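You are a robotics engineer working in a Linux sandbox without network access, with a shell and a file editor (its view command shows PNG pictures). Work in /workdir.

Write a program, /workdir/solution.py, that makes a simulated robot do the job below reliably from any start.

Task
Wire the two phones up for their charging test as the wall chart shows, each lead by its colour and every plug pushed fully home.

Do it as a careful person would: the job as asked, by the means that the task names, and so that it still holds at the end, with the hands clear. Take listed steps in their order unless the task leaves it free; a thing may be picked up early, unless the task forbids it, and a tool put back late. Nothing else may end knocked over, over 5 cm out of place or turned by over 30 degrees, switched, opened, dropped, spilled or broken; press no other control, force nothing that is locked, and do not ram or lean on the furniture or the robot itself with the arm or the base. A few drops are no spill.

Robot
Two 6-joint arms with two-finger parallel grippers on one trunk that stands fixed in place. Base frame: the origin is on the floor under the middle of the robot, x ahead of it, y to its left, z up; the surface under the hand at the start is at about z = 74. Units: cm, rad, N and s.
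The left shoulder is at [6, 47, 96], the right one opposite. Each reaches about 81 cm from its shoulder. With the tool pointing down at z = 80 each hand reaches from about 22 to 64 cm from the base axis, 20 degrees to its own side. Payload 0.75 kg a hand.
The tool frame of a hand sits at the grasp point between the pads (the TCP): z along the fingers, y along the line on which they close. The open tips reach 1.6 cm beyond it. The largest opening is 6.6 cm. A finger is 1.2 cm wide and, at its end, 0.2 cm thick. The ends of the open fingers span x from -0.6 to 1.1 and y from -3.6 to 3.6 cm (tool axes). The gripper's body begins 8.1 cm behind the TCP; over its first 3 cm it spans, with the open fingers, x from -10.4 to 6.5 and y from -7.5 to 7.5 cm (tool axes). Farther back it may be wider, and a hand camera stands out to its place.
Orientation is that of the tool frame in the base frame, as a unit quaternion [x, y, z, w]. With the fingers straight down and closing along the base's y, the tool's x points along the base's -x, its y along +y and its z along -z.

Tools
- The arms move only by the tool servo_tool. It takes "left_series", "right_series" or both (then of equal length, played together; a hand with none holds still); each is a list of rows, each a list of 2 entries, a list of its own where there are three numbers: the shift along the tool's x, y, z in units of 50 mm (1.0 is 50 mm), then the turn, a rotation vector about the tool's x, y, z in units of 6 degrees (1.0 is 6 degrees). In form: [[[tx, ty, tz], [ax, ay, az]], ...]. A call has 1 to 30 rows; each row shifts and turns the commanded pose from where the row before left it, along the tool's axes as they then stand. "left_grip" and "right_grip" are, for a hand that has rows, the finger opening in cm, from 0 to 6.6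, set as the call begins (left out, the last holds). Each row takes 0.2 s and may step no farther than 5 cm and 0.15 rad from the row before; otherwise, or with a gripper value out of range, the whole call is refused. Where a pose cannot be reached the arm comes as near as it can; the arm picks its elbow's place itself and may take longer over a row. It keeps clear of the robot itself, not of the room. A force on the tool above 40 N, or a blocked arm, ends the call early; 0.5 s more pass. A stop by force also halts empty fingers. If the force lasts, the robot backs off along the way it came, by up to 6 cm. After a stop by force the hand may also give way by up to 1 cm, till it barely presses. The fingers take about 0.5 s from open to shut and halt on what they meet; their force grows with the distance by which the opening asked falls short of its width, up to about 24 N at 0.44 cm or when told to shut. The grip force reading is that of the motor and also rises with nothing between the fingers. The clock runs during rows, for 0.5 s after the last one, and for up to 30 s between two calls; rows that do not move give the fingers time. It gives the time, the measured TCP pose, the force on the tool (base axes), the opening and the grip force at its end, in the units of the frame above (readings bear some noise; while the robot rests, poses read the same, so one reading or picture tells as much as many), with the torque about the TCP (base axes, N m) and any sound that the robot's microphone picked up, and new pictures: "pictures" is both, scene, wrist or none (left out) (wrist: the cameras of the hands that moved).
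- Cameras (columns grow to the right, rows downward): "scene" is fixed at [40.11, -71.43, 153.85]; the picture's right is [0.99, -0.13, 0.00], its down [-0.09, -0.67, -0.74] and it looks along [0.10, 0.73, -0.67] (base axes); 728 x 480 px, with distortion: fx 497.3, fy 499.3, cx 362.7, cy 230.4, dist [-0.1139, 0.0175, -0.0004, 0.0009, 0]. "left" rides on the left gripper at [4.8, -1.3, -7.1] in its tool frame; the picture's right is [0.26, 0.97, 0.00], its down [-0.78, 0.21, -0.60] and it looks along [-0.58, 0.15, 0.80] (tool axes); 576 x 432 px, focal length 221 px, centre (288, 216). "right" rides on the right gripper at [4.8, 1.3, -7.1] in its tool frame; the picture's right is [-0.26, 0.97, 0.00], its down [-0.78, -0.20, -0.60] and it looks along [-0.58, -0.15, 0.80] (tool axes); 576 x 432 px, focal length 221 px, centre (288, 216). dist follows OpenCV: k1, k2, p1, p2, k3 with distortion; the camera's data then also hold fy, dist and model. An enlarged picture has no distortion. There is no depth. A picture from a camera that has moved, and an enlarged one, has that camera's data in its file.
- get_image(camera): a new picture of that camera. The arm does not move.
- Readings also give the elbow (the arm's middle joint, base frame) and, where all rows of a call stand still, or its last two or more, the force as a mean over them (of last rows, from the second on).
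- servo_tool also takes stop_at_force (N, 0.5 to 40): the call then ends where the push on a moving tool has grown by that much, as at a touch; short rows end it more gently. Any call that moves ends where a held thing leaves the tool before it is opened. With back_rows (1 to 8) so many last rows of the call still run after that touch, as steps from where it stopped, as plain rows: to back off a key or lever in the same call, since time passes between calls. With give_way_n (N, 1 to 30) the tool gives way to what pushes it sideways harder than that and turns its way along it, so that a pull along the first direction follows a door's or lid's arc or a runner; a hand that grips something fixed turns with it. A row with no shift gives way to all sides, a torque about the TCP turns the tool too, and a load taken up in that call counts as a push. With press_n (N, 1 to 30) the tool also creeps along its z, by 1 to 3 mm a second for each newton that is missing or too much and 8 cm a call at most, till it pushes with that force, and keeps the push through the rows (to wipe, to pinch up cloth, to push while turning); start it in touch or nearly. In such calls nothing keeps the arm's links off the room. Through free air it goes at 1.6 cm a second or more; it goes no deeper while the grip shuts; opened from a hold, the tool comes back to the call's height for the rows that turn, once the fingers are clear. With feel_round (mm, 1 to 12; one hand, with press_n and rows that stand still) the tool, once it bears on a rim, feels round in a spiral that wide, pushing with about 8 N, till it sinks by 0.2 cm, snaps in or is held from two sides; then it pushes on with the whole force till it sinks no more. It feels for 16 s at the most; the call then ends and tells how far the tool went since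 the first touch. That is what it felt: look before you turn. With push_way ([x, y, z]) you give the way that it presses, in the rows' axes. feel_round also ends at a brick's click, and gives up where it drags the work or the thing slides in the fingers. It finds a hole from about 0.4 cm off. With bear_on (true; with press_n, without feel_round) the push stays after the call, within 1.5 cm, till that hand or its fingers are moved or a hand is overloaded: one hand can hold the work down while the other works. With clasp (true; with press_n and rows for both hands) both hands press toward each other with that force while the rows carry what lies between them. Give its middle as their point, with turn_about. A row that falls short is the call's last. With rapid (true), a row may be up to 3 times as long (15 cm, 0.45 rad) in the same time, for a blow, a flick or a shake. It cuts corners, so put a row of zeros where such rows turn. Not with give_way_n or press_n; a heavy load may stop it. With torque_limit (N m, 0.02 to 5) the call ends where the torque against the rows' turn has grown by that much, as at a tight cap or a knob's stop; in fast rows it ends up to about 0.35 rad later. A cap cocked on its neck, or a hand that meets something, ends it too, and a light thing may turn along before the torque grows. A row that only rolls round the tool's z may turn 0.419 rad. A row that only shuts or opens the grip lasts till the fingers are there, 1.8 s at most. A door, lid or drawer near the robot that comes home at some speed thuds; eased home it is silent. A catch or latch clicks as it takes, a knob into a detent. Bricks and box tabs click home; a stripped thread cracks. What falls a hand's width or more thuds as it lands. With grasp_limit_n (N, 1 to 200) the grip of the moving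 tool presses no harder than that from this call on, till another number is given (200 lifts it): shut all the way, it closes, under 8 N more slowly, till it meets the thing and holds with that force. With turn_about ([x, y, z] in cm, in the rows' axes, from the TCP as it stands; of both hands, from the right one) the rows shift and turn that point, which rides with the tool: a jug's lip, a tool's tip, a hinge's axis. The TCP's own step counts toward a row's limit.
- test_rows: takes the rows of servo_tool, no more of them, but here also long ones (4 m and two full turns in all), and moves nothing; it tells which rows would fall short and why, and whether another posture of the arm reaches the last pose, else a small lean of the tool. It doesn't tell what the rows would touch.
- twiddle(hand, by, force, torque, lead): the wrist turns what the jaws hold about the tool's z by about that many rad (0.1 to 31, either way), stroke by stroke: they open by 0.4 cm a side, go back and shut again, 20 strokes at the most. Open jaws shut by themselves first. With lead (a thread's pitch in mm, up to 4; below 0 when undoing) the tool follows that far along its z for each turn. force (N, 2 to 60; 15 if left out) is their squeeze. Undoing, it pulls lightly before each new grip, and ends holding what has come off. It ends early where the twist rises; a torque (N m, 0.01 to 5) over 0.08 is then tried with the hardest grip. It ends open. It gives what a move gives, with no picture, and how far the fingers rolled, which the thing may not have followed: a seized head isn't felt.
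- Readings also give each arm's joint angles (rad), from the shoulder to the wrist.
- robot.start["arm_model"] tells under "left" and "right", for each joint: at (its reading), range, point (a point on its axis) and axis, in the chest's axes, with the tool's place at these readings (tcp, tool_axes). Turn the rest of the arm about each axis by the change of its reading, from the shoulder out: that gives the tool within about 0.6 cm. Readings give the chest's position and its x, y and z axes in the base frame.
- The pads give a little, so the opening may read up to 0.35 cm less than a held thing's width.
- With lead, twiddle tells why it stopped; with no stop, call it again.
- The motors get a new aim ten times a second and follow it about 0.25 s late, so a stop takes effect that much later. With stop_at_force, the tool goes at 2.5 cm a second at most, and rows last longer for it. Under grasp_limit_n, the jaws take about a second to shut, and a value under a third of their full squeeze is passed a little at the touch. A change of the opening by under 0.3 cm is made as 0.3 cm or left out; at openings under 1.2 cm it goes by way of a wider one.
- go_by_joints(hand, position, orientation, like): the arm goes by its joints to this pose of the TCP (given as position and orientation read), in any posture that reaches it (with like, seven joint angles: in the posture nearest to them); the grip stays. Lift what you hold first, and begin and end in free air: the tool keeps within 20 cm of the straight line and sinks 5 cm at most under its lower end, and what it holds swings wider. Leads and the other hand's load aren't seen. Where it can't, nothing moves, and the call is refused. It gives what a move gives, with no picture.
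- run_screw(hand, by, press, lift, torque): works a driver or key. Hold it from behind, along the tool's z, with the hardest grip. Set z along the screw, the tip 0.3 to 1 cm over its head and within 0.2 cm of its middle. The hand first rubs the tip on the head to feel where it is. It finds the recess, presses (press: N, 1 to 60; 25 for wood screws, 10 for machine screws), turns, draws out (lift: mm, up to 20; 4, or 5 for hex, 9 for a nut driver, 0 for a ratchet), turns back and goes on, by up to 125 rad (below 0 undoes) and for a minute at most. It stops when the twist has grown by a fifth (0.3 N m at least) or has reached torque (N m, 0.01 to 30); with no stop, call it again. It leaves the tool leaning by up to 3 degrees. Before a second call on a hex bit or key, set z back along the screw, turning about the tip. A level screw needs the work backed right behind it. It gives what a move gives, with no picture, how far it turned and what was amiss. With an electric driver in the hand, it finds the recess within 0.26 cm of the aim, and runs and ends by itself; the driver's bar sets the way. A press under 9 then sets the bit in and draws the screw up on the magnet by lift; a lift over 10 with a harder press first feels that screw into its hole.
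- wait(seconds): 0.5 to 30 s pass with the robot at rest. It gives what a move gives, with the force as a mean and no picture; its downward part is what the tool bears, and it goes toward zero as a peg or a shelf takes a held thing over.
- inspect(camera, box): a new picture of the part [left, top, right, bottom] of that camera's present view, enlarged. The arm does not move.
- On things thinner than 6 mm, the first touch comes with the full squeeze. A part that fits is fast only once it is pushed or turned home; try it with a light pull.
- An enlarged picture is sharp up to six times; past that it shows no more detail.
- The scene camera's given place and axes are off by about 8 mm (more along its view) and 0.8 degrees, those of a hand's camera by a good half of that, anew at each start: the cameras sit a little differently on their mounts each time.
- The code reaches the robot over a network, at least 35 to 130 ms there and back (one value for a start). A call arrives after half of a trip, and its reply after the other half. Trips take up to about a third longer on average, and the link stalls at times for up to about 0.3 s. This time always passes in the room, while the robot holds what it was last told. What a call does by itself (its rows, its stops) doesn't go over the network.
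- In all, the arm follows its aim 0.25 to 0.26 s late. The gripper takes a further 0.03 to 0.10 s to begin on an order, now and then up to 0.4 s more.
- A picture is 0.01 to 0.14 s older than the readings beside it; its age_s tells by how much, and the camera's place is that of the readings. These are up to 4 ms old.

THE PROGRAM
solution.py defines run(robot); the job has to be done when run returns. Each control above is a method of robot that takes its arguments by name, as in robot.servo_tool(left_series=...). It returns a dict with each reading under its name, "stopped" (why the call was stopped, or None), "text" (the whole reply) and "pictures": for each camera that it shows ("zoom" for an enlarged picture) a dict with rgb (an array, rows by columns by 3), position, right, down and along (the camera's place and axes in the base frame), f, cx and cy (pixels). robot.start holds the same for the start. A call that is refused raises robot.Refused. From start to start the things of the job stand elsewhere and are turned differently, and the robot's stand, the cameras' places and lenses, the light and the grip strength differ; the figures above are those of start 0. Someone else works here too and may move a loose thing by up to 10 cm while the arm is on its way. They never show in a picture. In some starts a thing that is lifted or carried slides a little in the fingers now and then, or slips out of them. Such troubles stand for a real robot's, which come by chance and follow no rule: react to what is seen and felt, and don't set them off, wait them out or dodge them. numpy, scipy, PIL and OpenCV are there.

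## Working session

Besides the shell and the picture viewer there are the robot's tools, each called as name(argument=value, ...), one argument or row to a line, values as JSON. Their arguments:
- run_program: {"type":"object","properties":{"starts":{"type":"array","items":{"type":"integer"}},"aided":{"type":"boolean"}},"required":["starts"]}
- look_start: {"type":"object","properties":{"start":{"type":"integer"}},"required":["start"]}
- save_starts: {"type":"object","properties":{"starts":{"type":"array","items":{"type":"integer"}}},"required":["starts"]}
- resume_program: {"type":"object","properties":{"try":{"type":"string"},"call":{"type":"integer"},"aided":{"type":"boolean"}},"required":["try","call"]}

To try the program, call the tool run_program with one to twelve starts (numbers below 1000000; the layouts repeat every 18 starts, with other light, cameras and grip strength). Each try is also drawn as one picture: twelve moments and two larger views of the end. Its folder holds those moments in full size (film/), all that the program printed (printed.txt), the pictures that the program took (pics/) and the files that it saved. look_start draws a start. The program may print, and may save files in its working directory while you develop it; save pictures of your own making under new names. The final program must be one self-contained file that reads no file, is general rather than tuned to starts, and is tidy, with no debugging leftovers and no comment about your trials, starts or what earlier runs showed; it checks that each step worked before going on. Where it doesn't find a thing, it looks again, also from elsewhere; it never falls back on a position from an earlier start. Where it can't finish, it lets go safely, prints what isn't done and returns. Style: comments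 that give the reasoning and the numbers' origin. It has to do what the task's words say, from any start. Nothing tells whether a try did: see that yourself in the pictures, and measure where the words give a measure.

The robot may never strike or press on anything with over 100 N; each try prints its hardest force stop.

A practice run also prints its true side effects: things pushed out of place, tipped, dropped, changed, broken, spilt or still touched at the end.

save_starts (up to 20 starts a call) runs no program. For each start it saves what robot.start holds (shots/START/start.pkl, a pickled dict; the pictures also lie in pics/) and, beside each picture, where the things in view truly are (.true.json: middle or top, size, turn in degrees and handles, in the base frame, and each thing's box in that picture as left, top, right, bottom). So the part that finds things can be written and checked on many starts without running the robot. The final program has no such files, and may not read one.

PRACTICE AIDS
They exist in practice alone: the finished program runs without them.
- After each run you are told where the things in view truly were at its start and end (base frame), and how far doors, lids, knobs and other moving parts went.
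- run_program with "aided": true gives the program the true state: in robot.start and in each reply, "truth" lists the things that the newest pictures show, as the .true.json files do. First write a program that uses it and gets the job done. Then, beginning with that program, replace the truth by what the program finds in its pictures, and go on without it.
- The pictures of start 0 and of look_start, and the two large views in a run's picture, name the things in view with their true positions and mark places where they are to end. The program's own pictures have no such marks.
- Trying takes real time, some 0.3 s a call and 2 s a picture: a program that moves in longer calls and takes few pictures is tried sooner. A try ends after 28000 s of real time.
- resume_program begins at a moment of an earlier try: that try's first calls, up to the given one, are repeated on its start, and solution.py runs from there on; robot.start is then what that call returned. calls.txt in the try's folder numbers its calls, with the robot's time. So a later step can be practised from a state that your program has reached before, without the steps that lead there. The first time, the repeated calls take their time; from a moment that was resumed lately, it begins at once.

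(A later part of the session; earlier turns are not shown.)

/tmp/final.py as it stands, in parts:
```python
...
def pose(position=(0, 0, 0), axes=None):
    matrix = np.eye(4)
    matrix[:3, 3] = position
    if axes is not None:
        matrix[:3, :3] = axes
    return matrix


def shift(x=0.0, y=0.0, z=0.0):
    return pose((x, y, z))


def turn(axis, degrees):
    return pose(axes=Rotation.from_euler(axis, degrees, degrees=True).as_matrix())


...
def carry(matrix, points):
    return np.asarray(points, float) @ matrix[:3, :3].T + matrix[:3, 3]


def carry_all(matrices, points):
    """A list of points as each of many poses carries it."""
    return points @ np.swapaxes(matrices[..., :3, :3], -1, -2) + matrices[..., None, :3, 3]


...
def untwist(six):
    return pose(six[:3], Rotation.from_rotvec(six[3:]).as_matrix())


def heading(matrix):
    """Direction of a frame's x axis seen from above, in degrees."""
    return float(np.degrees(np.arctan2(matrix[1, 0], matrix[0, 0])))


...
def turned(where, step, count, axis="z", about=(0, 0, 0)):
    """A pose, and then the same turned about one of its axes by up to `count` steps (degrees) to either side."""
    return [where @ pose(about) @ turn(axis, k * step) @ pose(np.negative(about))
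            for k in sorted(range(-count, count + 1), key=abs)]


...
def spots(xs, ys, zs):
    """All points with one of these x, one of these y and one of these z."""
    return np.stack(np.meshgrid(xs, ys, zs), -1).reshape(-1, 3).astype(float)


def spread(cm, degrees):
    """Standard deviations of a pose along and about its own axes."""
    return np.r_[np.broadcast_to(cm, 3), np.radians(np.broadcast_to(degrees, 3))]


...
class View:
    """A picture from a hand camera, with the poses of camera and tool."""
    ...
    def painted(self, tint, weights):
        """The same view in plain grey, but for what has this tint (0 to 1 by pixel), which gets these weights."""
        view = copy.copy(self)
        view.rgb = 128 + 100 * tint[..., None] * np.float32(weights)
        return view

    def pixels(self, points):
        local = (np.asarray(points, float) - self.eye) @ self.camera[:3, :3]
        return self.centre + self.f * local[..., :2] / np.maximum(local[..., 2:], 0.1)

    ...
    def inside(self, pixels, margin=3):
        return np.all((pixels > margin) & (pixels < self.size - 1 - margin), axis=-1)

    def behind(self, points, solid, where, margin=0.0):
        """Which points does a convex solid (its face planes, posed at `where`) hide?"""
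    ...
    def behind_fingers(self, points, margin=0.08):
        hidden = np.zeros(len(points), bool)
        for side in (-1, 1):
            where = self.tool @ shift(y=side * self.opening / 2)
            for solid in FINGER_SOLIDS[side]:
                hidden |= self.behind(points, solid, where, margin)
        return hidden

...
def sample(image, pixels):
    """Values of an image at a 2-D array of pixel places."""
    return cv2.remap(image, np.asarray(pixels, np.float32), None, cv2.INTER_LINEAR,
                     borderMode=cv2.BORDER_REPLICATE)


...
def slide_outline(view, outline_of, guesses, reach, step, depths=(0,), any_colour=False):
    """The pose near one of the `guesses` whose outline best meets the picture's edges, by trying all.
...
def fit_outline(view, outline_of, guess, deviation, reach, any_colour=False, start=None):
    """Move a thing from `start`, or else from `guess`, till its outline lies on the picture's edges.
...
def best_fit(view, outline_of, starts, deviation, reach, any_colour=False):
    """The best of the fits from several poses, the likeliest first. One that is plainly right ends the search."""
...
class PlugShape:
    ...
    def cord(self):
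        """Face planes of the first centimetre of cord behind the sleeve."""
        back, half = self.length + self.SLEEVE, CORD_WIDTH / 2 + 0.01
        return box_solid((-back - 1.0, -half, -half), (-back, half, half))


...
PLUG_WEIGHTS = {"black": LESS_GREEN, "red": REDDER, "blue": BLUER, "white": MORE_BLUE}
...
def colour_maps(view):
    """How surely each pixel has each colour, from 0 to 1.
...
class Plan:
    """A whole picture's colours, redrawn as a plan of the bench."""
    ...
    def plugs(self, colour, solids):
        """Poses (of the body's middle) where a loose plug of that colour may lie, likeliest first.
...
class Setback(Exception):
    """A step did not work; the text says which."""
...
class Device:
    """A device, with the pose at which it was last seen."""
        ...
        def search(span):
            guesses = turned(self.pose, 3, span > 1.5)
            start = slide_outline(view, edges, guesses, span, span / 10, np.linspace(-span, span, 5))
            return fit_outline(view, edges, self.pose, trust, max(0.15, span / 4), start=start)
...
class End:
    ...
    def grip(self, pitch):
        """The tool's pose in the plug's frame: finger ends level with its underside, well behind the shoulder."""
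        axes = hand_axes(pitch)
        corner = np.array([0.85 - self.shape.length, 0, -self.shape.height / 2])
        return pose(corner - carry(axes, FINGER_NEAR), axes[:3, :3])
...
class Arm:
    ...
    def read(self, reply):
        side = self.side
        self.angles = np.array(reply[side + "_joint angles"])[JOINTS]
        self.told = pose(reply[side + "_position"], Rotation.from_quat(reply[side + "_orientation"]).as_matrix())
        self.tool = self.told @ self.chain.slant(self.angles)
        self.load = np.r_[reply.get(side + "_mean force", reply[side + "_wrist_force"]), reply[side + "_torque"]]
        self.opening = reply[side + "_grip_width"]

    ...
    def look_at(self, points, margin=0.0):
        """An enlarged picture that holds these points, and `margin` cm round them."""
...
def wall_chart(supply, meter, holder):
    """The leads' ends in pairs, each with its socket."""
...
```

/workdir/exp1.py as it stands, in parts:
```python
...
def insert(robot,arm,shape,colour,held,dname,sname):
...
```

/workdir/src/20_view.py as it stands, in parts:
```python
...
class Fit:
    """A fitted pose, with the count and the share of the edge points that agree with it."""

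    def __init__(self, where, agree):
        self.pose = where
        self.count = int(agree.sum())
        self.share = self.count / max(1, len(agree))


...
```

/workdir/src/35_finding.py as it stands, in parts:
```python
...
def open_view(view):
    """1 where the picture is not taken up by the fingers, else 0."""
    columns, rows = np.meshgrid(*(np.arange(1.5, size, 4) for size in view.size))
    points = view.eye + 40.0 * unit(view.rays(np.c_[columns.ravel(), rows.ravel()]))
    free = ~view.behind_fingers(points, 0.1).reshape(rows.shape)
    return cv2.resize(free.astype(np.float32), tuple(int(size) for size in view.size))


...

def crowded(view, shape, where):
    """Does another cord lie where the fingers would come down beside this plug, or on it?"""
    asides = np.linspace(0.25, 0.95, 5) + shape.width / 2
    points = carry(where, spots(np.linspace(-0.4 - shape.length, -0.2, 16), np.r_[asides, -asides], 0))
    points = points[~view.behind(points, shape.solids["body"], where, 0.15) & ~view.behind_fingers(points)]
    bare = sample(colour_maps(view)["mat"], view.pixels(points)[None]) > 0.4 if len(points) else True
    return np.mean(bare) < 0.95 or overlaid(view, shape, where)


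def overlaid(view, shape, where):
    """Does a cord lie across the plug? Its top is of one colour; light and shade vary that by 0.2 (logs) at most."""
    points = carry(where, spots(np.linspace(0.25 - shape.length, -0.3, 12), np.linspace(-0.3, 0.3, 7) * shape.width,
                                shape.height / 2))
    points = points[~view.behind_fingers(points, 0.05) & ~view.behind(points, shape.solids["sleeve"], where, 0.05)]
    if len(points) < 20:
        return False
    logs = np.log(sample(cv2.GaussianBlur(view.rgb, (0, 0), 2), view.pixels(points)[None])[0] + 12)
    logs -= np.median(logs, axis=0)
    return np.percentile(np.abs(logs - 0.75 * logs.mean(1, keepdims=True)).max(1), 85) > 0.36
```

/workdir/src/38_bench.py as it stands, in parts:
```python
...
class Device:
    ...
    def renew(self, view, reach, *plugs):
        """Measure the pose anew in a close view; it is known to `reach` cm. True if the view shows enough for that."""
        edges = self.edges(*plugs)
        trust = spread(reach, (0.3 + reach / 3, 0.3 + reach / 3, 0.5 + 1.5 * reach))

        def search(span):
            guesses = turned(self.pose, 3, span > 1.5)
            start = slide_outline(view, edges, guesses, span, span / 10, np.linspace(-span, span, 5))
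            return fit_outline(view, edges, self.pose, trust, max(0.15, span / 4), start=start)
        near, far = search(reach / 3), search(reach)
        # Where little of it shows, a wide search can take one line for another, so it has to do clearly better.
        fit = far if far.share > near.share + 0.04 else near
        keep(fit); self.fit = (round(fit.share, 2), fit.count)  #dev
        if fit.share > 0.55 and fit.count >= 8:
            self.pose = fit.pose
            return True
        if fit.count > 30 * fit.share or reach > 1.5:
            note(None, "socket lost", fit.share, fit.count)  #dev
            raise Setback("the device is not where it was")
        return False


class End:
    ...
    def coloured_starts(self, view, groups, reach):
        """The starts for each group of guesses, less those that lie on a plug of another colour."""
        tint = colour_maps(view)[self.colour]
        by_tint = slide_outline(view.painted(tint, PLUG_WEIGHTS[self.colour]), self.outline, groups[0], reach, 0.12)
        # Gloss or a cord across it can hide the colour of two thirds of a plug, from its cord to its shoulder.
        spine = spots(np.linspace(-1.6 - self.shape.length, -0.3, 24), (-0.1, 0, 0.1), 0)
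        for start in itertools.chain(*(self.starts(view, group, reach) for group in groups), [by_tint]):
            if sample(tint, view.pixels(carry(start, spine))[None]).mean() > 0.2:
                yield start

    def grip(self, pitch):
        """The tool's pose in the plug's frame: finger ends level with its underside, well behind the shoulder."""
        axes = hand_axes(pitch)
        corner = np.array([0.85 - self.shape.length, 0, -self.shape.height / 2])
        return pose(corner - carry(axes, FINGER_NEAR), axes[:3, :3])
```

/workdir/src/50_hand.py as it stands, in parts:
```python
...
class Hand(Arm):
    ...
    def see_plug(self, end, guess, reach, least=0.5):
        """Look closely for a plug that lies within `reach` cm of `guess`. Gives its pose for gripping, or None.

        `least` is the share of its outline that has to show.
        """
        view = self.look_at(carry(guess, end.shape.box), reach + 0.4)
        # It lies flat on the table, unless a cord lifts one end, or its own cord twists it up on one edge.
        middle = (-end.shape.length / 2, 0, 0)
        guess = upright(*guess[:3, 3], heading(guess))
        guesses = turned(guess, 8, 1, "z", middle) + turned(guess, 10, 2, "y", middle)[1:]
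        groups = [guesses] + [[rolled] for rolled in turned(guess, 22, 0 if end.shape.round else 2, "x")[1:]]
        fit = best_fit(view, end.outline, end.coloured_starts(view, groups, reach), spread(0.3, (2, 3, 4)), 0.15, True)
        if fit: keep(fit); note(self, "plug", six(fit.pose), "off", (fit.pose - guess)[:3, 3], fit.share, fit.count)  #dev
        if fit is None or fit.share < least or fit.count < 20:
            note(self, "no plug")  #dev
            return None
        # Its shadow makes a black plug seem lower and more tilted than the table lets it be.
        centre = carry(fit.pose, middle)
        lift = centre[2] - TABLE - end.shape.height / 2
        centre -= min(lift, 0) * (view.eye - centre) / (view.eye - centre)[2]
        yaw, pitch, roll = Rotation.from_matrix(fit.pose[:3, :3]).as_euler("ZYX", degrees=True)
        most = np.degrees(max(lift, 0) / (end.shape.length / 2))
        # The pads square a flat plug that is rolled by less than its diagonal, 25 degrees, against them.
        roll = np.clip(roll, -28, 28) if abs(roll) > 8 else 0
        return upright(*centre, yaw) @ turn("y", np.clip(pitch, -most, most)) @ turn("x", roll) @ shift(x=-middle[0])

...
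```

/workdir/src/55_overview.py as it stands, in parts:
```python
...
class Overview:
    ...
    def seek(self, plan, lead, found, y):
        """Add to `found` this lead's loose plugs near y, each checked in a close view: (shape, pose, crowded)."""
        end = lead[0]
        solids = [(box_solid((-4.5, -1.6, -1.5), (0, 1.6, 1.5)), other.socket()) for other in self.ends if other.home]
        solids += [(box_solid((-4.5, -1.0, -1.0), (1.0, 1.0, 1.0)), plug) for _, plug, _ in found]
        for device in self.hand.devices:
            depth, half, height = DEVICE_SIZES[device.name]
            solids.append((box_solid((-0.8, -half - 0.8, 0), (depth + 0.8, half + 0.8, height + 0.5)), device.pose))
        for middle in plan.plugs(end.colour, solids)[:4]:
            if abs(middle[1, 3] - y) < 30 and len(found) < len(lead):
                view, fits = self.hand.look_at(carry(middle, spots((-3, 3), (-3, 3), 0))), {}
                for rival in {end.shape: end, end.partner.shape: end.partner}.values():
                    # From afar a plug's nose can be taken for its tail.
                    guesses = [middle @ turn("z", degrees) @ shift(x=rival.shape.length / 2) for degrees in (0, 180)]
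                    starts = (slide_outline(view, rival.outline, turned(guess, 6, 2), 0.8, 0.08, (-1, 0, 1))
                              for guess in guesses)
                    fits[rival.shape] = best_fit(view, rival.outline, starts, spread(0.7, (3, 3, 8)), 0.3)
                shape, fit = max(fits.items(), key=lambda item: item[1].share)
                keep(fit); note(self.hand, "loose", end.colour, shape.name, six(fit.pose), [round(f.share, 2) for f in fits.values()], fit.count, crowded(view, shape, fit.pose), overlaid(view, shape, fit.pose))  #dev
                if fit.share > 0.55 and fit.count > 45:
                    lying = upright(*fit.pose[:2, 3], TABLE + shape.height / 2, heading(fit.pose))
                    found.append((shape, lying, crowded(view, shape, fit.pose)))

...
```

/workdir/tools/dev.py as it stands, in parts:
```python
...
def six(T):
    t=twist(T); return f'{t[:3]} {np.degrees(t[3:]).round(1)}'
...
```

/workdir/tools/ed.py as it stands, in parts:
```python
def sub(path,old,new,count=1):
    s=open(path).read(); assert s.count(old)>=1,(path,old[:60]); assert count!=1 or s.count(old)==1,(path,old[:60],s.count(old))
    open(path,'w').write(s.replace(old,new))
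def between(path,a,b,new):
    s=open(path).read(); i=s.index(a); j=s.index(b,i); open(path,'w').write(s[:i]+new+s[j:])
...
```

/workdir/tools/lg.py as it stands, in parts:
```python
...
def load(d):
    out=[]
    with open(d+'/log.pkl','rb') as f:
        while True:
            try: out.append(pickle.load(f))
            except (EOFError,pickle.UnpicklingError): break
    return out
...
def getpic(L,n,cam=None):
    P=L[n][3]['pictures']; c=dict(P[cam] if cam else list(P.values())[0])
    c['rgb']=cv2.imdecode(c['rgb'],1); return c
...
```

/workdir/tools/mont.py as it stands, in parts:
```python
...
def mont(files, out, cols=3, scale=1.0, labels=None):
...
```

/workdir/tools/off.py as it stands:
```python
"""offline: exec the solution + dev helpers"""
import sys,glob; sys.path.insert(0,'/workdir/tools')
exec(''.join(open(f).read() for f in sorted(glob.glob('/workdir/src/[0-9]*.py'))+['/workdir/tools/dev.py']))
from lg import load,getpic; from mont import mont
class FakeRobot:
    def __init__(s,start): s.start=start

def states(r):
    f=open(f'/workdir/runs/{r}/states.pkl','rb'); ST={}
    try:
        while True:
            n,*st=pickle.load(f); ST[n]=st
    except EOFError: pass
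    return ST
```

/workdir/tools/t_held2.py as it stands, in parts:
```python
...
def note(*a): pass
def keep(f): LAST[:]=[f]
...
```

```bash
cd /workdir; cat > tools/t_loose.py <<'EOF'
"""t_loose.py OUT RUNFOLDER...: overview fits again, with the flip"""
exec(open('/workdir/tools/off.py').read())
import re
def cordness(view,tint,shape,where):
    back=shape.length+shape.SLEEVE
    rays=[carry(where@shift(-back)@turn('z',a),spots(-np.linspace(.3,1.3,8),0,0)) for a in range(-30,31,5)]
    return sample(tint,view.pixels(np.array(rays))).mean(1).max()
out=[]
for r in sys.argv[2:]:
    L=load('runs/'+r); ST=states(r); plans={}
    devs=[Device(n) for n in ('supply','meter','holder')]; ends=wall_chart(*devs)
    for l in open(f'runs/{r}/notes.txt'):
        m=re.search(r'^(\d+) (.) loose (\w+) (\w+).*?\[(.*?)\] \[(.*?)\] \[(.*?)\] (\d+)',l)
        if not m: continue
        n=int(m.group(1)); k=int(m.group(2)=='R'); colour=m.group(3)
        old=max(float(x) for x in re.findall(r'\d\.\d+',m.group(7)))
        if old>0.97 and n%5: continue
        P=untwist(np.r_[[float(x) for x in m.group(5).split()],np.radians([float(x) for x in m.group(6).split()])])
        def V(n):
            h=ST[n-1][0][k]; return View(getpic(L,n),h['tool'],h['mount'],h['opening'])
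        n0=max(i for i in range(n) if L[i][1]=='get_image')
        if n0 not in plans: plans={n0:Plan(V(n0))}
        cands=plans[n0].plugs(colour,[])
        if not cands: continue
        middle=min(cands,key=lambda c:np.linalg.norm(c[:2,3]-carry(P,(-1.3,0,0))[:2]))
        view=V(n); tint=colour_maps(view)[colour]
        end=[e for e in ends if e.colour==colour][0]; res=[]
        for rival in {end.shape:end,end.partner.shape:end.partner}.values():
            guesses=[middle@turn('z',d)@shift(x=rival.shape.length/2) for d in (0,180)]
            starts=(slide_outline(view,rival.outline,turned(g,6,2),0.8,0.08,(-1,0,1)) for g in guesses)
            fit=best_fit(view,rival.outline,starts,spread(0.7,(3,3,8)),0.3)
            other=fit_outline(view,rival.outline,fit.pose@shift(x=-rival.shape.length)@turn('z',180),spread(0.7,(3,3,8)),0.3)
            res.append([(rival.shape.name,round(f.share,2),f.count,round(heading(f.pose)),round(float(cordness(view,tint,rival.shape,f.pose)),2)) for f in (fit,other)])
        out.append((r,n,colour,old,res))
    print(r,len(out),flush=True)
pickle.dump(out,open(sys.argv[1],'wb'))
EOF
(timeout 560 python3 tools/t_loose.py /tmp/l1.pkl $(cd runs; ls -d 039_*) > /tmp/l1.txt 2>&1 &) ; timeout 560 python3 tools/t_loose.py /tmp/l2.pkl $(cd runs; ls -d 036_*) | tail -2; sleep 5; tail -2 /tmp/l1.txt
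```

```text
036_start47 267
036_start6 282
039_start519 266
039_start520 289
```

```bash
cd /workdir; cat > /tmp/an.py <<'EOF'
import pickle,numpy as np
R=pickle.load(open('/tmp/l1.pkl','rb'))+pickle.load(open('/tmp/l2.pkl','rb'))
marg=[];cb=[]
for r,n,c,old,res in R:
    best=max(res,key=lambda p:max(p[0][1],p[1][1]))
    a,b=sorted(best,key=lambda f:-f[1])
    if a[1]<.5: continue
    if a is best[1] or a[1]-b[1]<.12 or a[4]<.6 or b[4]>.4 or a[1]<.72: print(r,n,c,old,best)
    marg.append(a[1]-b[1])
print(len(marg),np.percentile(marg,[1,5,25,50]))
EOF
python3 /tmp/an.py
```

```text
039_start505 189 black 0.88 [('banana', 0.88, 91, 24, 1.0), ('banana', 0.78, 76, -156, 0.0)]
039_start506 221 black 0.96 [('banana', 0.95, 96, -5, 1.0), ('banana', 0.71, 69, 175, 0.52)]
039_start507 46 black 0.75 [('banana', 0.99, 79, 0, 0.0), ('banana', 0.75, 67, 179, 0.01)]
039_start507 122 black 0.6 [('banana', 0.7, 49, 179, 0.0), ('banana', 1.0, 60, -1, 0.0)]
039_start507 174 black 0.97 [('banana', 0.96, 90, 0, 0.5), ('banana', 0.76, 73, 179, 0.0)]
039_start507 187 white 0.55 [('wide USB', 0.54, 39, 11, 0.01), ('wide USB', 0.4, 40, -168, 0.06)]
039_start508 59 black 0.84 [('banana', 0.84, 87, -21, 1.0), ('banana', 0.8, 83, 159, 0.01)]
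039_start508 358 white 0.88 [('wide USB', 0.88, 86, 31, 1.0), ('wide USB', 0.79, 64, -149, 0.0)]
039_start509 100 black 0.98 [('banana', 0.98, 93, 9, 1.0), ('banana', 0.92, 71, -172, 1.0)]
039_start509 175 black 0.96 [('banana', 0.97, 92, 9, 1.0), ('banana', 0.77, 68, -172, 0.62)]
039_start509 238 black 0.92 [('banana', 0.88, 88, 10, 1.0), ('banana', 0.78, 74, -171, 0.0)]
039_start509 284 black 0.81 [('banana', 0.81, 83, 10, 1.0), ('banana', 0.73, 71, -170, 0.0)]
039_start513 50 red 1.0 [('banana', 1.0, 62, -6, 1.0), ('banana', 0.94, 46, 174, 0.0)]
039_start513 156 black 0.79 [('banana', 0.77, 80, 13, 1.0), ('banana', 0.72, 75, -168, 0.15)]
039_start513 206 black 0.79 [('banana', 0.79, 77, 12, 1.0), ('banana', 0.61, 57, -169, 0.49)]
039_start513 257 black 0.78 [('banana', 0.78, 76, 11, 1.0), ('banana', 0.62, 58, -169, 0.45)]
039_start513 279 black 0.78 [('banana', 0.78, 76, 11, 1.0), ('banana', 0.59, 54, -169, 0.45)]
039_start513 282 white 0.88 [('wide USB', 0.88, 85, 29, 1.0), ('wide USB', 0.79, 64, -150, 0.0)]
039_start513 328 black 0.76 [('banana', 0.78, 76, 12, 1.0), ('banana', 0.6, 56, -169, 0.46)]
039_start513 367 black 0.81 [('banana', 0.74, 73, 12, 1.0), ('banana', 0.61, 57, -169, 0.46)]
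039_start513 408 black 0.85 [('banana', 0.85, 88, 12, 1.0), ('banana', 0.75, 78, -169, 0.14)]
039_start514 47 black 0.91 [('banana', 0.88, 84, 29, 1.0), ('banana', 0.78, 70, -152, 0.0)]
039_start516 165 black 0.94 [('banana', 0.94, 93, -21, 1.0), ('banana', 0.76, 78, 160, 0.44)]
039_start518 122 white 0.78 [('wide USB', 0.86, 82, 32, 1.0), ('wide USB', 0.78, 63, -148, 0.02)]
039_start518 354 white 0.84 [('wide USB', 0.85, 76, -43, 0.5), ('wide USB', 0.7, 69, 135, 0.25)]
039_start519 110 white 1.0 [('wide USB', 1.0, 56, 34, 0.0), ('wide USB', 0.73, 58, -146, 0.0)]
039_start519 450 white 1.0 [('wide USB', 0.82, 46, 34, 0.0), ('wide USB', 0.69, 52, -146, 0.0)]
039_start520 50 red 0.99 [('banana', 0.52, 51, 27, 1.0), ('banana', 0.59, 54, -153, 0.0)]
039_start520 385 white 1.0 [('wide USB', 0.52, 46, 161, 0.25), ('wide USB', 1.0, 100, -19, 1.0)]
036_start31 195 red 0.99 [('banana', 0.78, 80, 16, 1.0), ('banana', 0.78, 76, -164, 0.0)]
036_start35 59 blue 0.62 [('wide USB', 0.8, 48, -11, 1.0), ('wide USB', 1.0, 40, 168, 0.0)]
036_start35 61 red 0.9 [('banana', 1.0, 65, -1, 1.0), ('banana', 0.96, 48, 179, 0.0)]
036_start35 160 blue 0.52 [('small USB', 0.26, 21, -13, 1.0), ('small USB', 0.59, 29, 169, 0.0)]
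036_start38 282 black 0.74 [('banana', 0.71, 70, -37, 1.0), ('banana', 0.57, 54, 143, 0.18)]
036_start39 138 white 0.88 [('wide USB', 0.88, 85, 28, 1.0), ('wide USB', 0.79, 64, -151, 0.0)]
036_start39 352 black 0.95 [('banana', 0.95, 99, -23, 0.5), ('banana', 0.74, 77, 156, 0.02)]
036_start42 120 blue 0.96 [('small USB', 0.96, 90, 16, 1.0), ('small USB', 0.72, 73, -164, 0.88)]
036_start42 166 blue 0.96 [('small USB', 0.96, 90, 16, 1.0), ('small USB', 0.72, 73, -164, 1.0)]
036_start42 225 blue 0.96 [('small USB', 0.96, 90, 16, 1.0), ('small USB', 0.72, 73, -164, 1.0)]
036_start42 273 blue 0.97 [('small USB', 0.97, 91, 16, 1.0), ('small USB', 0.73, 74, -164, 1.0)]
036_start42 500 white 1.0 [('small USB', 1.0, 95, -44, 1.0), ('small USB', 0.89, 72, 136, 0.0)]
036_start46 167 white 0.53 [('wide USB', 0.53, 29, 40, 0.0), ('wide USB', 0.4, 29, -140, 0.37)]
036_start46 223 white 0.51 [('wide USB', 0.53, 30, 40, 0.0), ('wide USB', 0.41, 30, -140, 0.27)]
036_start6 220 blue 0.99 [('small USB', 0.98, 92, 15, 1.0), ('small USB', 0.73, 74, -165, 0.58)]
415 [0.06 0.12 0.17 0.2 ]
```

```bash
cd /workdir; python3 - <<'EOF'
import sys; sys.path.insert(0,'tools'); from mont import mont
S=[('039_start507',46),('039_start507',122),('039_start507',187),('039_start508',59),('039_start508',358),('039_start509',100),('039_start513',50),('039_start513',156),('039_start518',354),('039_start519',110),('039_start520',50),('039_start520',385),('036_start35',59),('036_start35',160),('036_start46',167),('036_start42',166)]
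mont([f'runs/{r}/dbg/{n:04d}.jpg' for r,n in S],'view/a.png',4,0.6,[f'{r[2:3]}.{r[9:]} {n}' for r,n in S])
EOF
```

```text
(no output)
```

View /workdir/view/a.png

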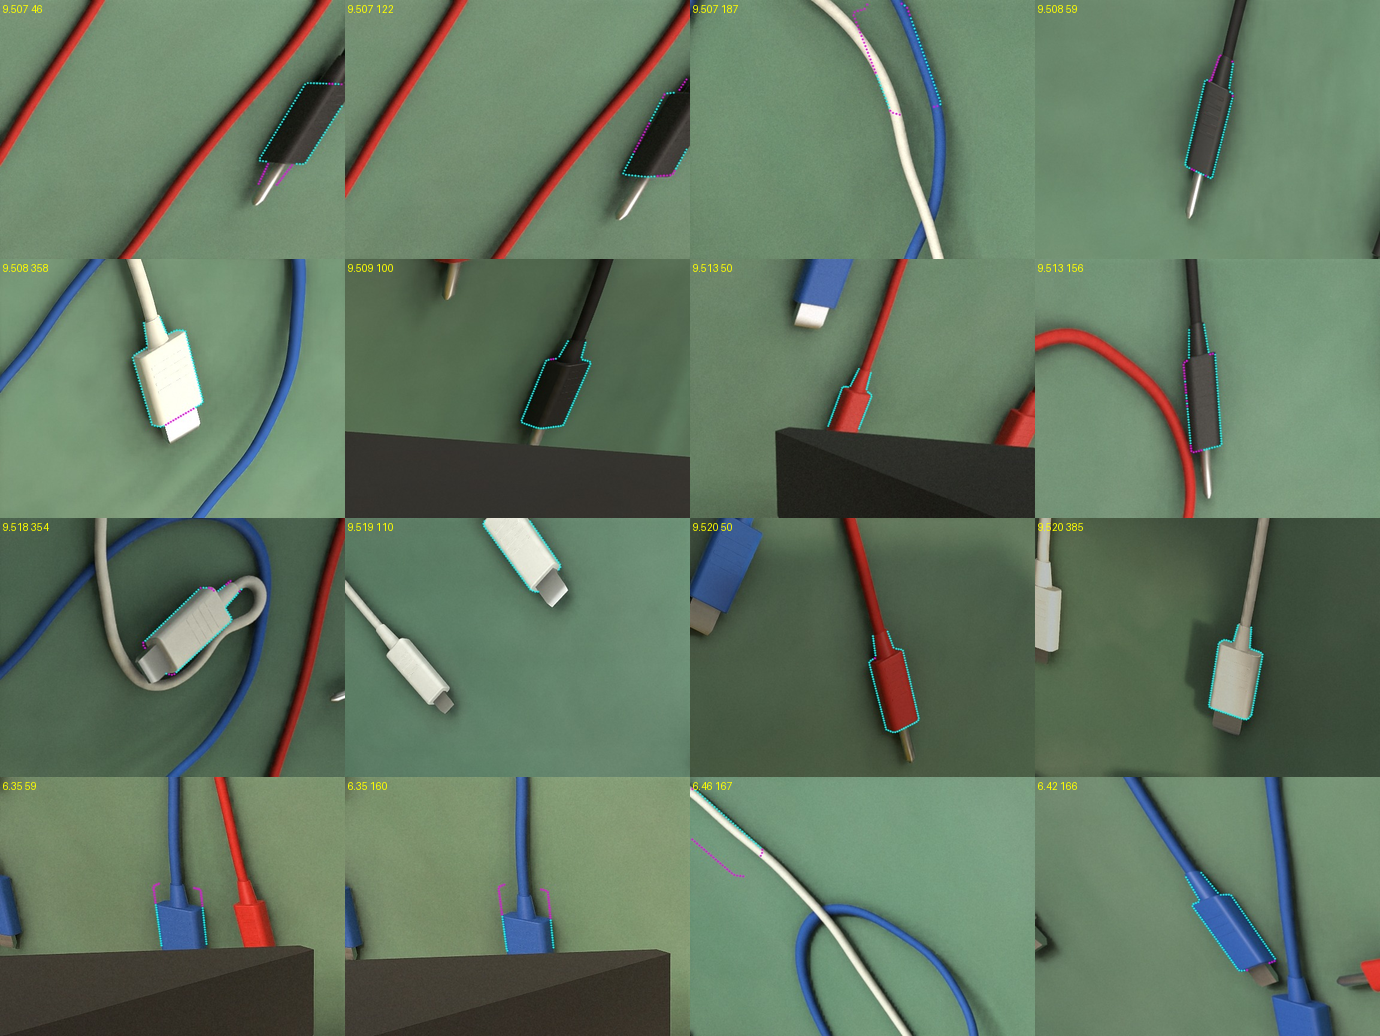

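```bash
cd /workdir; cat tools/ed.py; cat tools/t_lying2.py; ls sets | head -60
```

```text
def sub(path,old,new,count=1):
    s=open(path).read(); assert s.count(old)>=1,(path,old[:60]); assert count!=1 or s.count(old)==1,(path,old[:60],s.count(old))
    open(path,'w').write(s.replace(old,new))
def between(path,a,b,new):
    s=open(path).read(); i=s.index(a); j=s.index(b,i); open(path,'w').write(s[:i]+new+s[j:])
B,G,V,S,F,A,H,O,J=['/workdir/src/'+n for n in('38_bench.py','10_geom.py','20_view.py','30_shapes.py','35_finding.py','40_arm.py','50_hand.py','55_overview.py','60_job.py')]
exec(open('/workdir/tools/t_held2.py').read().split("if __name__")[0])
R=[]; rng=np.random.default_rng(0)
for f in sorted(glob.glob('sets/03[46]*.pkl')):
    last=-9
    for it in pickle.load(open(f,'rb')):
        if it['kind']!='lying': continue
        v=mkview(it); e=mkend(it); h=mkhand(v); first=it['n']-last>2; last=it['n']
        if first: guess=upright(*(it['fit'][:3,3]-it['off']),heading(it['fit'])+rng.normal()*2)
        P=h.see_plug(e,guess,2.0 if first else 0.6,0.5 if first else 0.7); fit=LAST[0]; fit.pose=guess if P is None else P; d=(fit.pose-guess)[:3,3]
        guess=fit.pose
        T=it['true']; E=np.r_[carry(inverse(T)@fit.pose,(-1.8,0,0))+(1.8,0,0),err(fit.pose,T,e.shape)[3:]] if T is not None else np.full(5,np.nan)
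        R.append((f[9:-4],it['n'],first,e.colour,e.shape.name[:4],fit.share,E,d))
for col,sh in sorted({r[3:5] for r in R}):
    for first in(True,False):
        X=[r for r in R if r[3:5]==(col,sh) and r[2]==first]; E=np.array([r[6] for r in X]); E=E[~np.isnan(E[:,0])]; m=np.median(E,0)
        print(col,sh,int(first),len(X),'share',np.percentile([r[5] for r in X],[5,50]),'med',m,'p90',np.percentile(np.abs(E-m),90,axis=0))
for r in R:
    if r[5]<.7 or np.abs(r[6][:3]).max()>.6 or np.abs(r[6][3:]).max()>4: print(*r[:5],round(r[5],2),r[6],r[7])
030_start13.pkl
030_start19.pkl
030_start2.pkl
030_start3.pkl
030_start4.pkl
030_start6.pkl
030_start8.pkl
030_start9.pkl
033_start0.pkl
033_start1.pkl
033_start10.pkl
033_start14.pkl
033_start15.pkl
033_start2.pkl
033_start5.pkl
033_start7.pkl
034_start1003.pkl
034_start111.pkl
034_start112.pkl
034_start116.pkl
034_start117.pkl
034_start121.pkl
034_start133.pkl
034_start140.pkl
034_start205.pkl
034_start318.pkl
035_start0.pkl
035_start1.pkl
035_start1003.pkl
035_start112.pkl
035_start117.pkl
035_start14.pkl
035_start15.pkl
035_start17.pkl
035_start205.pkl
035_start318.pkl
035_start5.pkl
035_start6.pkl
036_start24.pkl
036_start31.pkl
036_start34.pkl
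036_start35.pkl
036_start38.pkl
036_start39.pkl
036_start42.pkl
036_start43.pkl
036_start44.pkl
036_start46.pkl
036_start47.pkl
036_start6.pkl
err.pkl
holder.pkl
```

```bash
cd /workdir; awk '$1>=405 && $1<=450' runs/039_start513/notes.txt | cut -c1-220; echo; awk '$1>=362 && $1<=400' runs/039_start519/notes.txt | cut -c1-220; python3 - <<'EOF'
import sys; sys.path.insert(0,'tools'); from mont import mont; from lg import *
import os
ims=[];lab=[]
for r,ns in (('039_start513',range(408,430)),('039_start519',range(368,380))):
    L=load('runs/'+r)
    for n in ns:
        if L[n][1]=='inspect':
            f=f'runs/{r}/dbg/{n:04d}.jpg'
            ims.append(f if os.path.exists(f) else getpic(L,n)['rgb']); lab.append(f'{r[9:]} {n}')
mont(ims[:16],'view/a.png',4,0.6,lab[:16])
EOF
```

```text
408 L loose black banana [39.06 26.19 74.29] [ 8.2  1.5 11.7] [0.85] 88 True False
408 L OPTIONS [('black', 'meter', 2)]
408 L ASIDE black banana plug into meter MINUS [39.06 26.19 74.55] [ 0.   0.  11.8] [46.   18.   74.55] [0.  0.  0.6] 82 True
410 L plug [39.13 26.3  74.  ] [-0.2 16.1 12.7] off [ 0.07  0.11 -0.55] 0.86 81
412 L plug [39.13 26.3  74.41] [ 3.9 -0.7 11.7] off [ 0.    0.01 -0.14] 0.91 90
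412 L take [ 0.58 -0.17  2.77] [ 0.58 -0.12  2.78] [-0.7 -0.4  1.4] [0.65 0.26 1.57]
414 L plug [39.1  25.55 74.5 ] [-2.4 19.6  8.4] off [ 0.04 -0.71 -0.05] 0.15 8
414 L no plug
414 L take [-0.31  0.26 -0.15] [-0.31  0.27 -0.16] [0.6 0.4 0.1] [-2.03  2.46  1.99]
416 L plug [39.14 26.68 73.8 ] [-2.2 21.5 11. ] off [ 0.09  0.43 -0.75] 0.2 17
416 L no plug
416 L take [ 0.22 -0.38  0.57] [ 0.22 -0.39  0.59] [-0.4 -0.5 -0.1] [-2.95  1.99 11.07]
418 L plug [39.15 26.62 73.85] [-1.9 19.6 10.7] off [ 0.09  0.36 -0.7 ] 0.18 15
418 L no plug
418 L take [ 0.06 -0.12  0.55] [ 0.06 -0.13  0.55] [-0.1  0.  -0.3] [-0.44  0.27  4.14]
420 L plug [39.46 25.89 74.27] [-1.9 19.6 11.9] off [ 0.4  -0.37 -0.28] 0.1 6
420 L no plug
420 L take [-0.11  0.28  0.64] [-0.11  0.29  0.65] [ 0.3 -0.1  0.2] [-11.36   7.75  27.94]
422 L opening 0.0
424 L SETBACK black banana plug into meter MINUS the fingers have missed the plug
427 - spot supply [57.9  29.38 73.94] [ 0.1 -0.3 11.7] 0.99 103
427 - spot meter [52.67 10.38 73.89] [-0.3 -0.1  0.6] 0.95 138
430 - spot holder [ 57.54 -14.74  74.  ] [ 0.7  1.2 -3.9] 0.93 148
434 L loose black banana [39.41 23.68 73.83] [  0.3   0.  -60.3] [0.9] 86 True True
434 L OPTIONS [('black', 'meter', 2)]
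434 L ASIDE black banana plug into meter MINUS [39.41 23.68 74.55] [  0.    0.  -60.3] [46.   18.   74.55] [0.  0.  0.6] 82 True
436 L plug [39.26 23.47 74.58] [  1.4  -1.9 -60.2] off [-0.16 -0.21  0.03] 0.88 89
438 L plug [39.3  23.41 74.62] [  2.4  -2.8 -60.2] off [ 0.04 -0.07  0.05] 0.81 79
438 L take [0.16 0.41 2.71] [0.16 0.43 2.7 ] [0.4 0.2 0.8] [0.69 0.   1.53]
440 L plug [39.5  23.45 74.7 ] [ -0.9  -0.1 -59.2] off [0.2  0.04 0.07] 0.82 77
440 L take [-0.24 -0.32 -0.07] [-0.24 -0.36 -0.05] [-0.3 -0.6 -1.3] [-1.97  1.98  4.3 ]

368 L loose black banana [36.62 -0.65 74.11] [  0.6   0.7 -83.2] [0.91] 88 True False
369 L loose blue small USB [ 43.03 -26.96  74.23] [  2.   -2.3 -29.6] [1.0, 0.34] 90 True False
369 L OPTIONS [('black', 'meter', 0)]
369 L PLAN black banana plug into meter MINUS 0.84 left 46 -30 0.84
371 L plug [36.37 -0.33 74.58] [ -0.    0.8 -82.8] off [-0.25  0.32  0.03] 0.93 83
373 L plug [36.36 -0.31 74.66] [  0.5   0.6 -82.8] off [-0.01  0.02  0.08] 0.96 79
373 L take [-0.01  0.01  2.46] [-0.02  0.01  2.48] [-0.4 -0.5 -0. ] [-2.01  2.52  2.4 ]
375 L plug [36.56 -0.5  74.67] [  1.5   2.  -80.7] off [ 0.19 -0.19  0.01] 0.87 67
375 L take [-0.16  0.08  0.33] [-0.18  0.01  0.4 ] [ 0.3 -2.1 -1.9] [-2.52  4.17  6.09]
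377 L plug [36.53 -0.46 74.68] [  0.4   0.9 -80.5] off [-0.03  0.05  0.01] 0.88 68
377 L take [-0.01  0.04  0.07] [0.01 0.04 0.02] [ 0.   1.5 -0. ] [-3.19  7.12  8.37]
378 L opening 0.3
380 L SETBACK black banana plug into meter MINUS the fingers have missed the plug
383 - spot supply [58.22  9.83 74.11] [ 0.2 -0.5 -1.5] 0.99 129
383 - spot meter [51.16 -9.38 73.77] [ 0.3 -0.1  0.8] 0.88 154
386 - spot holder [ 49.84 -32.59  74.23] [ 0.6  0.6 -1. ] 0.87 192
390 L loose black banana [38.07 -2.45 74.3 ] [ -0.9   1.4 -70.1] [1.0] 97 True False
391 L loose blue small USB [ 43.01 -26.99  74.18] [  2.3  -2.5 -29.5] [1.0, 0.33] 91 True False
391 L OPTIONS [('black', 'meter', 0)]
395 R loose black banana [37.88 -1.72 73.6 ] [  3.4  -1.8 -70.1] [0.91] 84 True False
396 R loose blue small USB [ 42.76 -26.93  74.4 ] [ -0.4   1.  -31.2] [1.0, 0.33] 101 False False
397 R loose white small USB [ 39.04 -40.1   74.49] [-1.2  0.6 34.1] [1.0, 0.31] 93 False False
398 R loose white wide USB [ 34.54 -33.4   74.77] [ 0.3  0.  34.3] [0.38, 1.0] 60 True False
398 R OPTIONS [('white', 'meter', 2)]
398 L PLAN black banana plug into meter MINUS 0.73 left 64 -15 0.84
```

View /workdir/view/a.png

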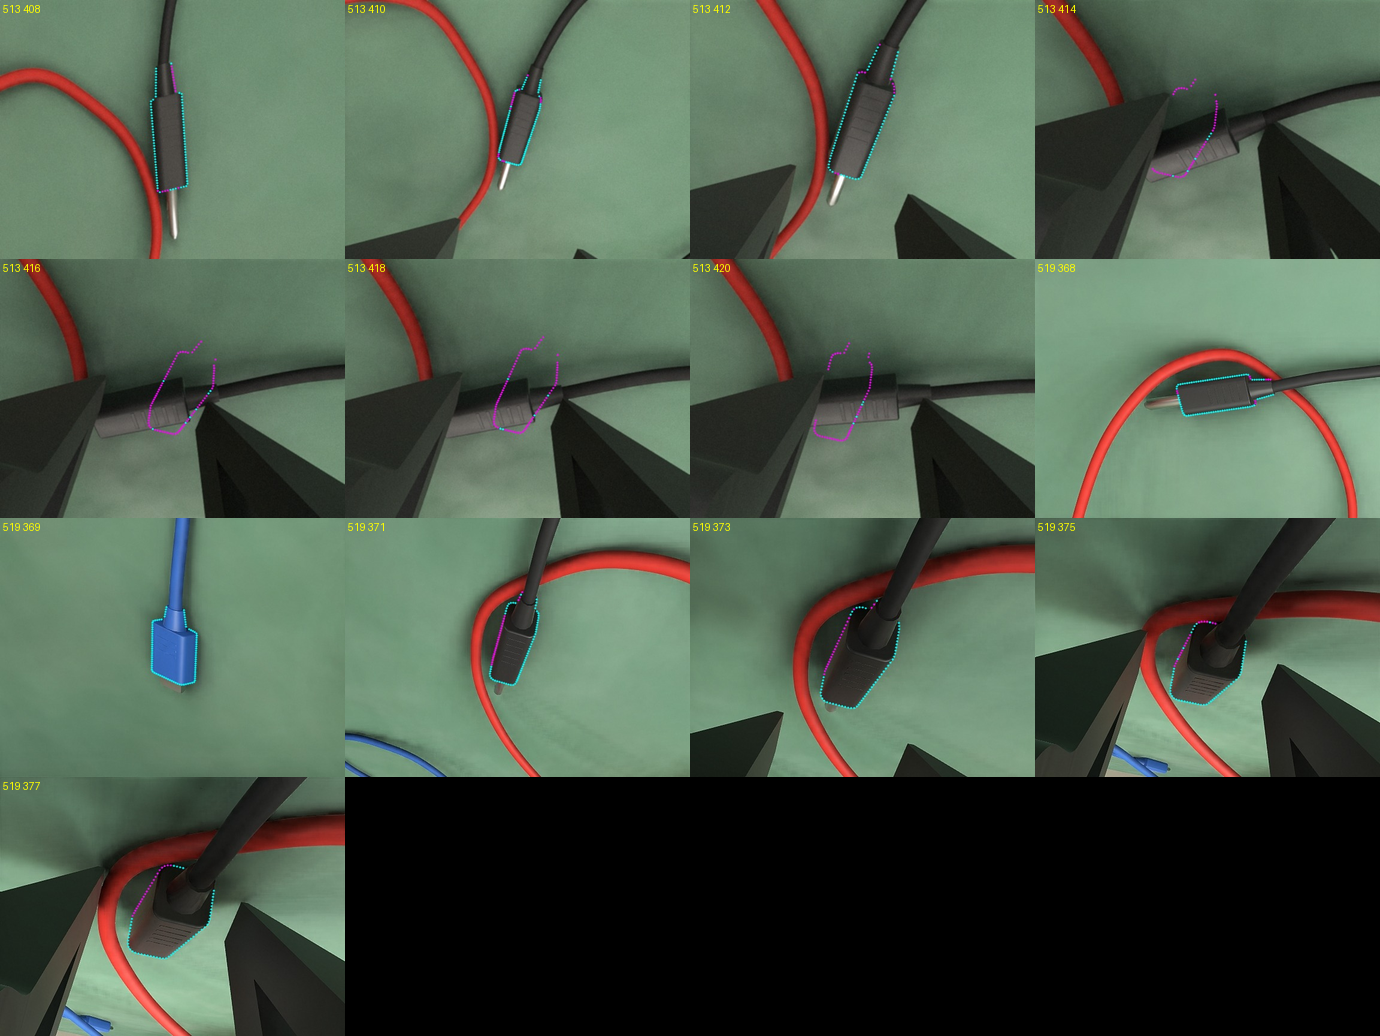

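```bash
cd /workdir; python3 - <<'EOF'
import glob,re
for d in sorted(glob.glob('runs/03[4-69]_*')):
    L=open(d+'/notes.txt').read().split('\n')
    for i,l in enumerate(L):
        if 'no plug' in l:
            prev=L[i-1]; m=re.search(r'\] ([\d.]+) (\d+)$',prev)
            nxt=next((x for x in L[i:] if re.search('opening|SETBACK|tip|loose|OPTIONS',x)),'')
            print(d[5:],l,m and m.groups(),'take' in L[i+1],'|',nxt[:70])
EOF
```

```text
039_start513 414 L no plug ('0.15', '8') True | 422 L opening 0.0
039_start513 416 L no plug ('0.2', '17') True | 422 L opening 0.0
039_start513 418 L no plug ('0.18', '15') True | 422 L opening 0.0
039_start513 420 L no plug ('0.1', '6') True | 422 L opening 0.0
039_start516 197 L no plug ('0.4', '34') True | 207 L tip [-5.47  0.06  7.43] [ 0.1 -0.4  0.4] (0.99, 118)
039_start518 272 L no plug ('0.55', '52') True | 284 L loose black banana [40.1  17.34 74.42] [ -4.7   1.3 -11.8] [0.89
039_start518 359 L no plug ('0.63', '53') True | 366 L tip [-5.25  0.14  7.17] [ 0.7 -0.4  1. ] (0.96, 72)
039_start518 361 L no plug ('0.45', '35') True | 366 L tip [-5.25  0.14  7.17] [ 0.7 -0.4  1. ] (0.96, 72)
```

```bash
cd /workdir; cat > /tmp/e.py <<'EOF'
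exec(open('tools/ed.py').read())
sub(V,'''    """A fitted pose, with the count and the share of the edge points that agree with it."""

    def __init__(self, where, agree):
        self.pose = where
        self.count = int(agree.sum())
        self.share = self.count / max(1, len(agree))
''','''    """A fitted pose, the number of edge points in view, and the count and the share of them that agree with it."""

    def __init__(self, where, agree):
        self.pose, self.in_view = where, len(agree)
        self.count = int(agree.sum())
        self.share = self.count / max(1, self.in_view)
''')
sub(B,'if fit.count > 30 * fit.share or reach > 1.5:','if fit.in_view > 30 or reach > 1.5:')
between(B,'''        by_tint = slide_outline(view.painted''','''    def grip(self, pitch):''','''        # Gloss or a cord across it can hide the colour of two thirds of a plug, from its cord to its shoulder.
        spine = spots(np.linspace(-1.6 - self.shape.length, -0.3, 24), (-0.1, 0, 0.1), 0)
        for start in itertools.chain(*(self.starts(view, group, reach) for group in groups)):
            if sample(tint, view.pixels(carry(start, spine))[None]).mean() > 0.2:
                yield start
        yield slide_outline(view.painted(tint, PLUG_WEIGHTS[self.colour]), self.outline, groups[0], reach, 0.12)

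    def right_way_round(self, view, fit):
        """This fit of the lying plug, or the one turned end for end if that is the likelier.

        The body looks the same from both ends, and a bright tip can pass for the sleeve. But only the sleeve has a cord.
        """
        tint, tail = colour_maps(view)[self.colour] * open_view(view), shift(x=-self.shape.length - self.shape.SLEEVE)
        cords = carry_all(np.array(turned(tail, 5, 6)), spots(-np.linspace(0.3, 1.3, 8), 0, 0))

        def merit(fit):
            pixels = view.pixels(carry(fit.pose, cords))
            return fit.share + 0.3 * np.mean(sample(tint, pixels) * view.inside(pixels), axis=1).max()
        reverse = fit.pose @ shift(x=-self.shape.length) @ turn("z", 180)
        return max(fit, fit_outline(view, self.outline, reverse, spread(0.7, (3, 3, 8)), 0.3), key=merit)

    def fit_lying(self, view, middle):
        """Fit the plug from the rough pose of its body's middle, whose heading may be the reverse one."""
        ahead = shift(x=self.shape.length / 2)
        starts = (slide_outline(view, self.outline, [guess @ ahead for guess in turned(way, 7, 3)], 0.8, 0.08, (-1, 0, 1))
                  for way in (middle, middle @ turn("z", 180)))
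        return self.right_way_round(view, best_fit(view, self.outline, starts, spread(0.7, (3, 3, 8)), 0.3))

''')
between(O,'''                view, fits = self.hand.look_at(carry(middle''','''                shape, fit = max(fits''','''                view = self.hand.look_at(carry(middle, spots((-3, 3), (-3, 3), 0)))
                rivals = {rival.shape: rival for rival in (end, end.partner)}
                fits = {shape: rival.fit_lying(view, middle) for shape, rival in rivals.items()}
''')
sub(O,'''                if fit.share > 0.55 and fit.count > 45:''','''                if fit.share > 0.55 and fit.count > 45 and filled(view, shape, fit.pose):''')
sub(O,'''overlaid(view, shape, fit.pose))  #dev''','''overlaid(view, shape, fit.pose), filled(view, shape, fit.pose))  #dev''')
between(F,'''


def crowded(view''','''def crowded(view''','''

def top_pixels(view, shape, where):
    """Pixels spread over the top of a plug's body, as far as it shows."""
    points = carry(where, spots(np.linspace(0.25 - shape.length, -0.3, 12), np.linspace(-0.3, 0.3, 7) * shape.width,
                                shape.height / 2))
    points = points[~view.behind_fingers(points, 0.05) & ~view.behind(points, shape.solids["sleeve"], where, 0.05)]
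    return view.pixels(points)[None]


def filled(view, shape, where):
    """Is there a body within this outline? Two cords side by side have the same edges, but the mat between them."""
    pixels = top_pixels(view, shape, where)
    return pixels.size > 0 and sample(colour_maps(view)["mat"], pixels).mean() < 0.5


''')
between(F,'''    points = carry(where, spots(np.linspace(0.25 - shape.length, -0.3, 12), np.linspace(-0.3, 0.3, 7) * shape.width,
                                shape.height / 2))
    points = points[~view.behind_fingers(points, 0.05) & ~view.behind(points, shape.solids["sleeve"], where, 0.05)]
    if len''','''    logs -= np''','''    pixels = top_pixels(view, shape, where)
    if pixels.shape[1] < 20:
        return False
    logs = np.log(sample(cv2.GaussianBlur(view.rgb, (0, 0), 2), pixels)[0] + 12)
''')
sub(H,'''        if fit: keep(fit); note(self, "plug", six(fit.pose), "off", (fit.pose - guess)[:3, 3], fit.share, fit.count)  #dev
        if fit is None or fit.share < least or fit.count < 20:
''','''        keep(fit); note(self, "plug", six(fit.pose), "off", (fit.pose - guess)[:3, 3], fit.share, fit.count)  #dev
        if fit.in_view > 30 and (fit.share < 0.3 or end.right_way_round(view, fit) is not fit):
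            raise Setback("the plug does not lie as it did")
        if fit.share < least or fit.count < 20:
''')
sub(H,'''Gives its pose for gripping, or None.

        `least` is the share of its outline that has to show.
''','''Gives its pose for gripping.

        Gives None if it shows too poorly: `least` is the share of its outline that has to be found.
''')
EOF
python3 /tmp/e.py; sed -n 118,160p src/35_finding.py; cat tools/t_held2.py | head -30
```

```text
        return found

    def pieces(self, colour, other, plug):
        """A cord shows cut where another lies on it. Gives the count of this colour's pieces that touch the other's,
        and the x to which the piece at the point `plug` reaches back."""
        own, beside = ((self.colours[name] > 0.5).astype(np.uint8) for name in (colour, other))
        if not own.any():
            return 0, np.inf
        _, labels, sizes, _ = cv2.connectedComponentsWithStats(own)
        touching = np.unique(labels[own * cv2.dilate(beside, np.ones((7, 7))) > 0])
        first = labels[own > 0][nearest(self.points[own > 0], plug[None]).argmin()]
        return np.sum(sizes[touching, cv2.CC_STAT_AREA] * self.CELL ** 2 > 0.5), self.points[labels == first, 0].min()

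    def room(self, points):
        """For each point, how far (cm) the mat is seen to be bare all round it."""
        bare = (cv2.blur(self.colours["mat"], (3, 3)) > 0.6).astype(np.uint8)
        cells = (points[None, :, 1::-1] - self.points[0, 0, 1::-1]) / self.CELL
        return sample(cv2.distanceTransform(bare, cv2.DIST_L2, 5), cells)[0] * self.CELL


def top_pixels(view, shape, where):
    """Pixels spread over the top of a plug's body, as far as it shows."""
    points = carry(where, spots(np.linspace(0.25 - shape.length, -0.3, 12), np.linspace(-0.3, 0.3, 7) * shape.width,
                                shape.height / 2))
    points = points[~view.behind_fingers(points, 0.05) & ~view.behind(points, shape.solids["sleeve"], where, 0.05)]
    return view.pixels(points)[None]


def filled(view, shape, where):
    """Is there a body within this outline? Two cords side by side have the same edges, but the mat between them."""
    pixels = top_pixels(view, shape, where)
    return pixels.size > 0 and sample(colour_maps(view)["mat"], pixels).mean() < 0.5


def crowded(view, shape, where):
    """Does another cord lie where the fingers would come down beside this plug, or on it?"""
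    asides = np.linspace(0.25, 0.95, 5) + shape.width / 2
    points = carry(where, spots(np.linspace(-0.4 - shape.length, -0.2, 16), np.r_[asides, -asides], 0))
    points = points[~view.behind(points, shape.solids["body"], where, 0.15) & ~view.behind_fingers(points)]
    bare = sample(colour_maps(view)["mat"], view.pixels(points)[None]) > 0.4 if len(points) else True
    return np.mean(bare) < 0.95 or overlaid(view, shape, where)


exec(open('/workdir/tools/off.py').read())
SH={'banana':BANANA,'wide':WIDE,'small':SMALL}
def note(*a): pass
def keep(f): LAST[:]=[f]
LAST=[]
def mkview(it):
    p=dict(it['pic']); p['rgb']=cv2.imdecode(p['rgb'],1); return View(p,it['tool'],it['mount'],it['opening'])
def mkend(it):
    c,s,dn,lab=it['end']; d=Device(dn); d.pose=it['device']; return End(c,SH[s],d,lab)
def mkhand(v):
    h=Hand.__new__(Hand); h.tool=v.tool; h.opening=v.opening; h.look_at=lambda *a:v; return h
def err(P,T,sh):
    if T is None: return np.full(5,np.nan)
    e=carry(inverse(T)@P,(sh.tip,0,0))-(sh.tip,0,0); x=T[:3,:3].T@P[:3,0]
    return np.r_[e,np.degrees(np.arcsin(-x[2])),np.degrees(np.arcsin(x[1]))]
def replay(files,verbose=None):
    R=[]
    for f in files:
        held=None; prev=None
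        for it in pickle.load(open(f,'rb')):
            if it['kind']=='lying': held=None; continue
            if it['kind']=='socket': continue
            v=mkview(it); e=mkend(it); h=mkhand(v); h.held=it['held0'] if held is None else held; ok=True
            try:
                if it['kind']=='find': h.find_held(e)
                else: ok=h.fit_held(v,e.outline_at_socket,[v.tool@h.held],0.15) if not hasattr(h,'follow') else h.follow(v,e)
            except Setback: ok=False
            held=h.held; R.append((f[5:-4],it['n'],it['kind'],e.colour,e.shape.name[:4],ok,LAST[0].share,err(v.tool@held,it['true'],e.shape)))
    return R
def summary(R):
```

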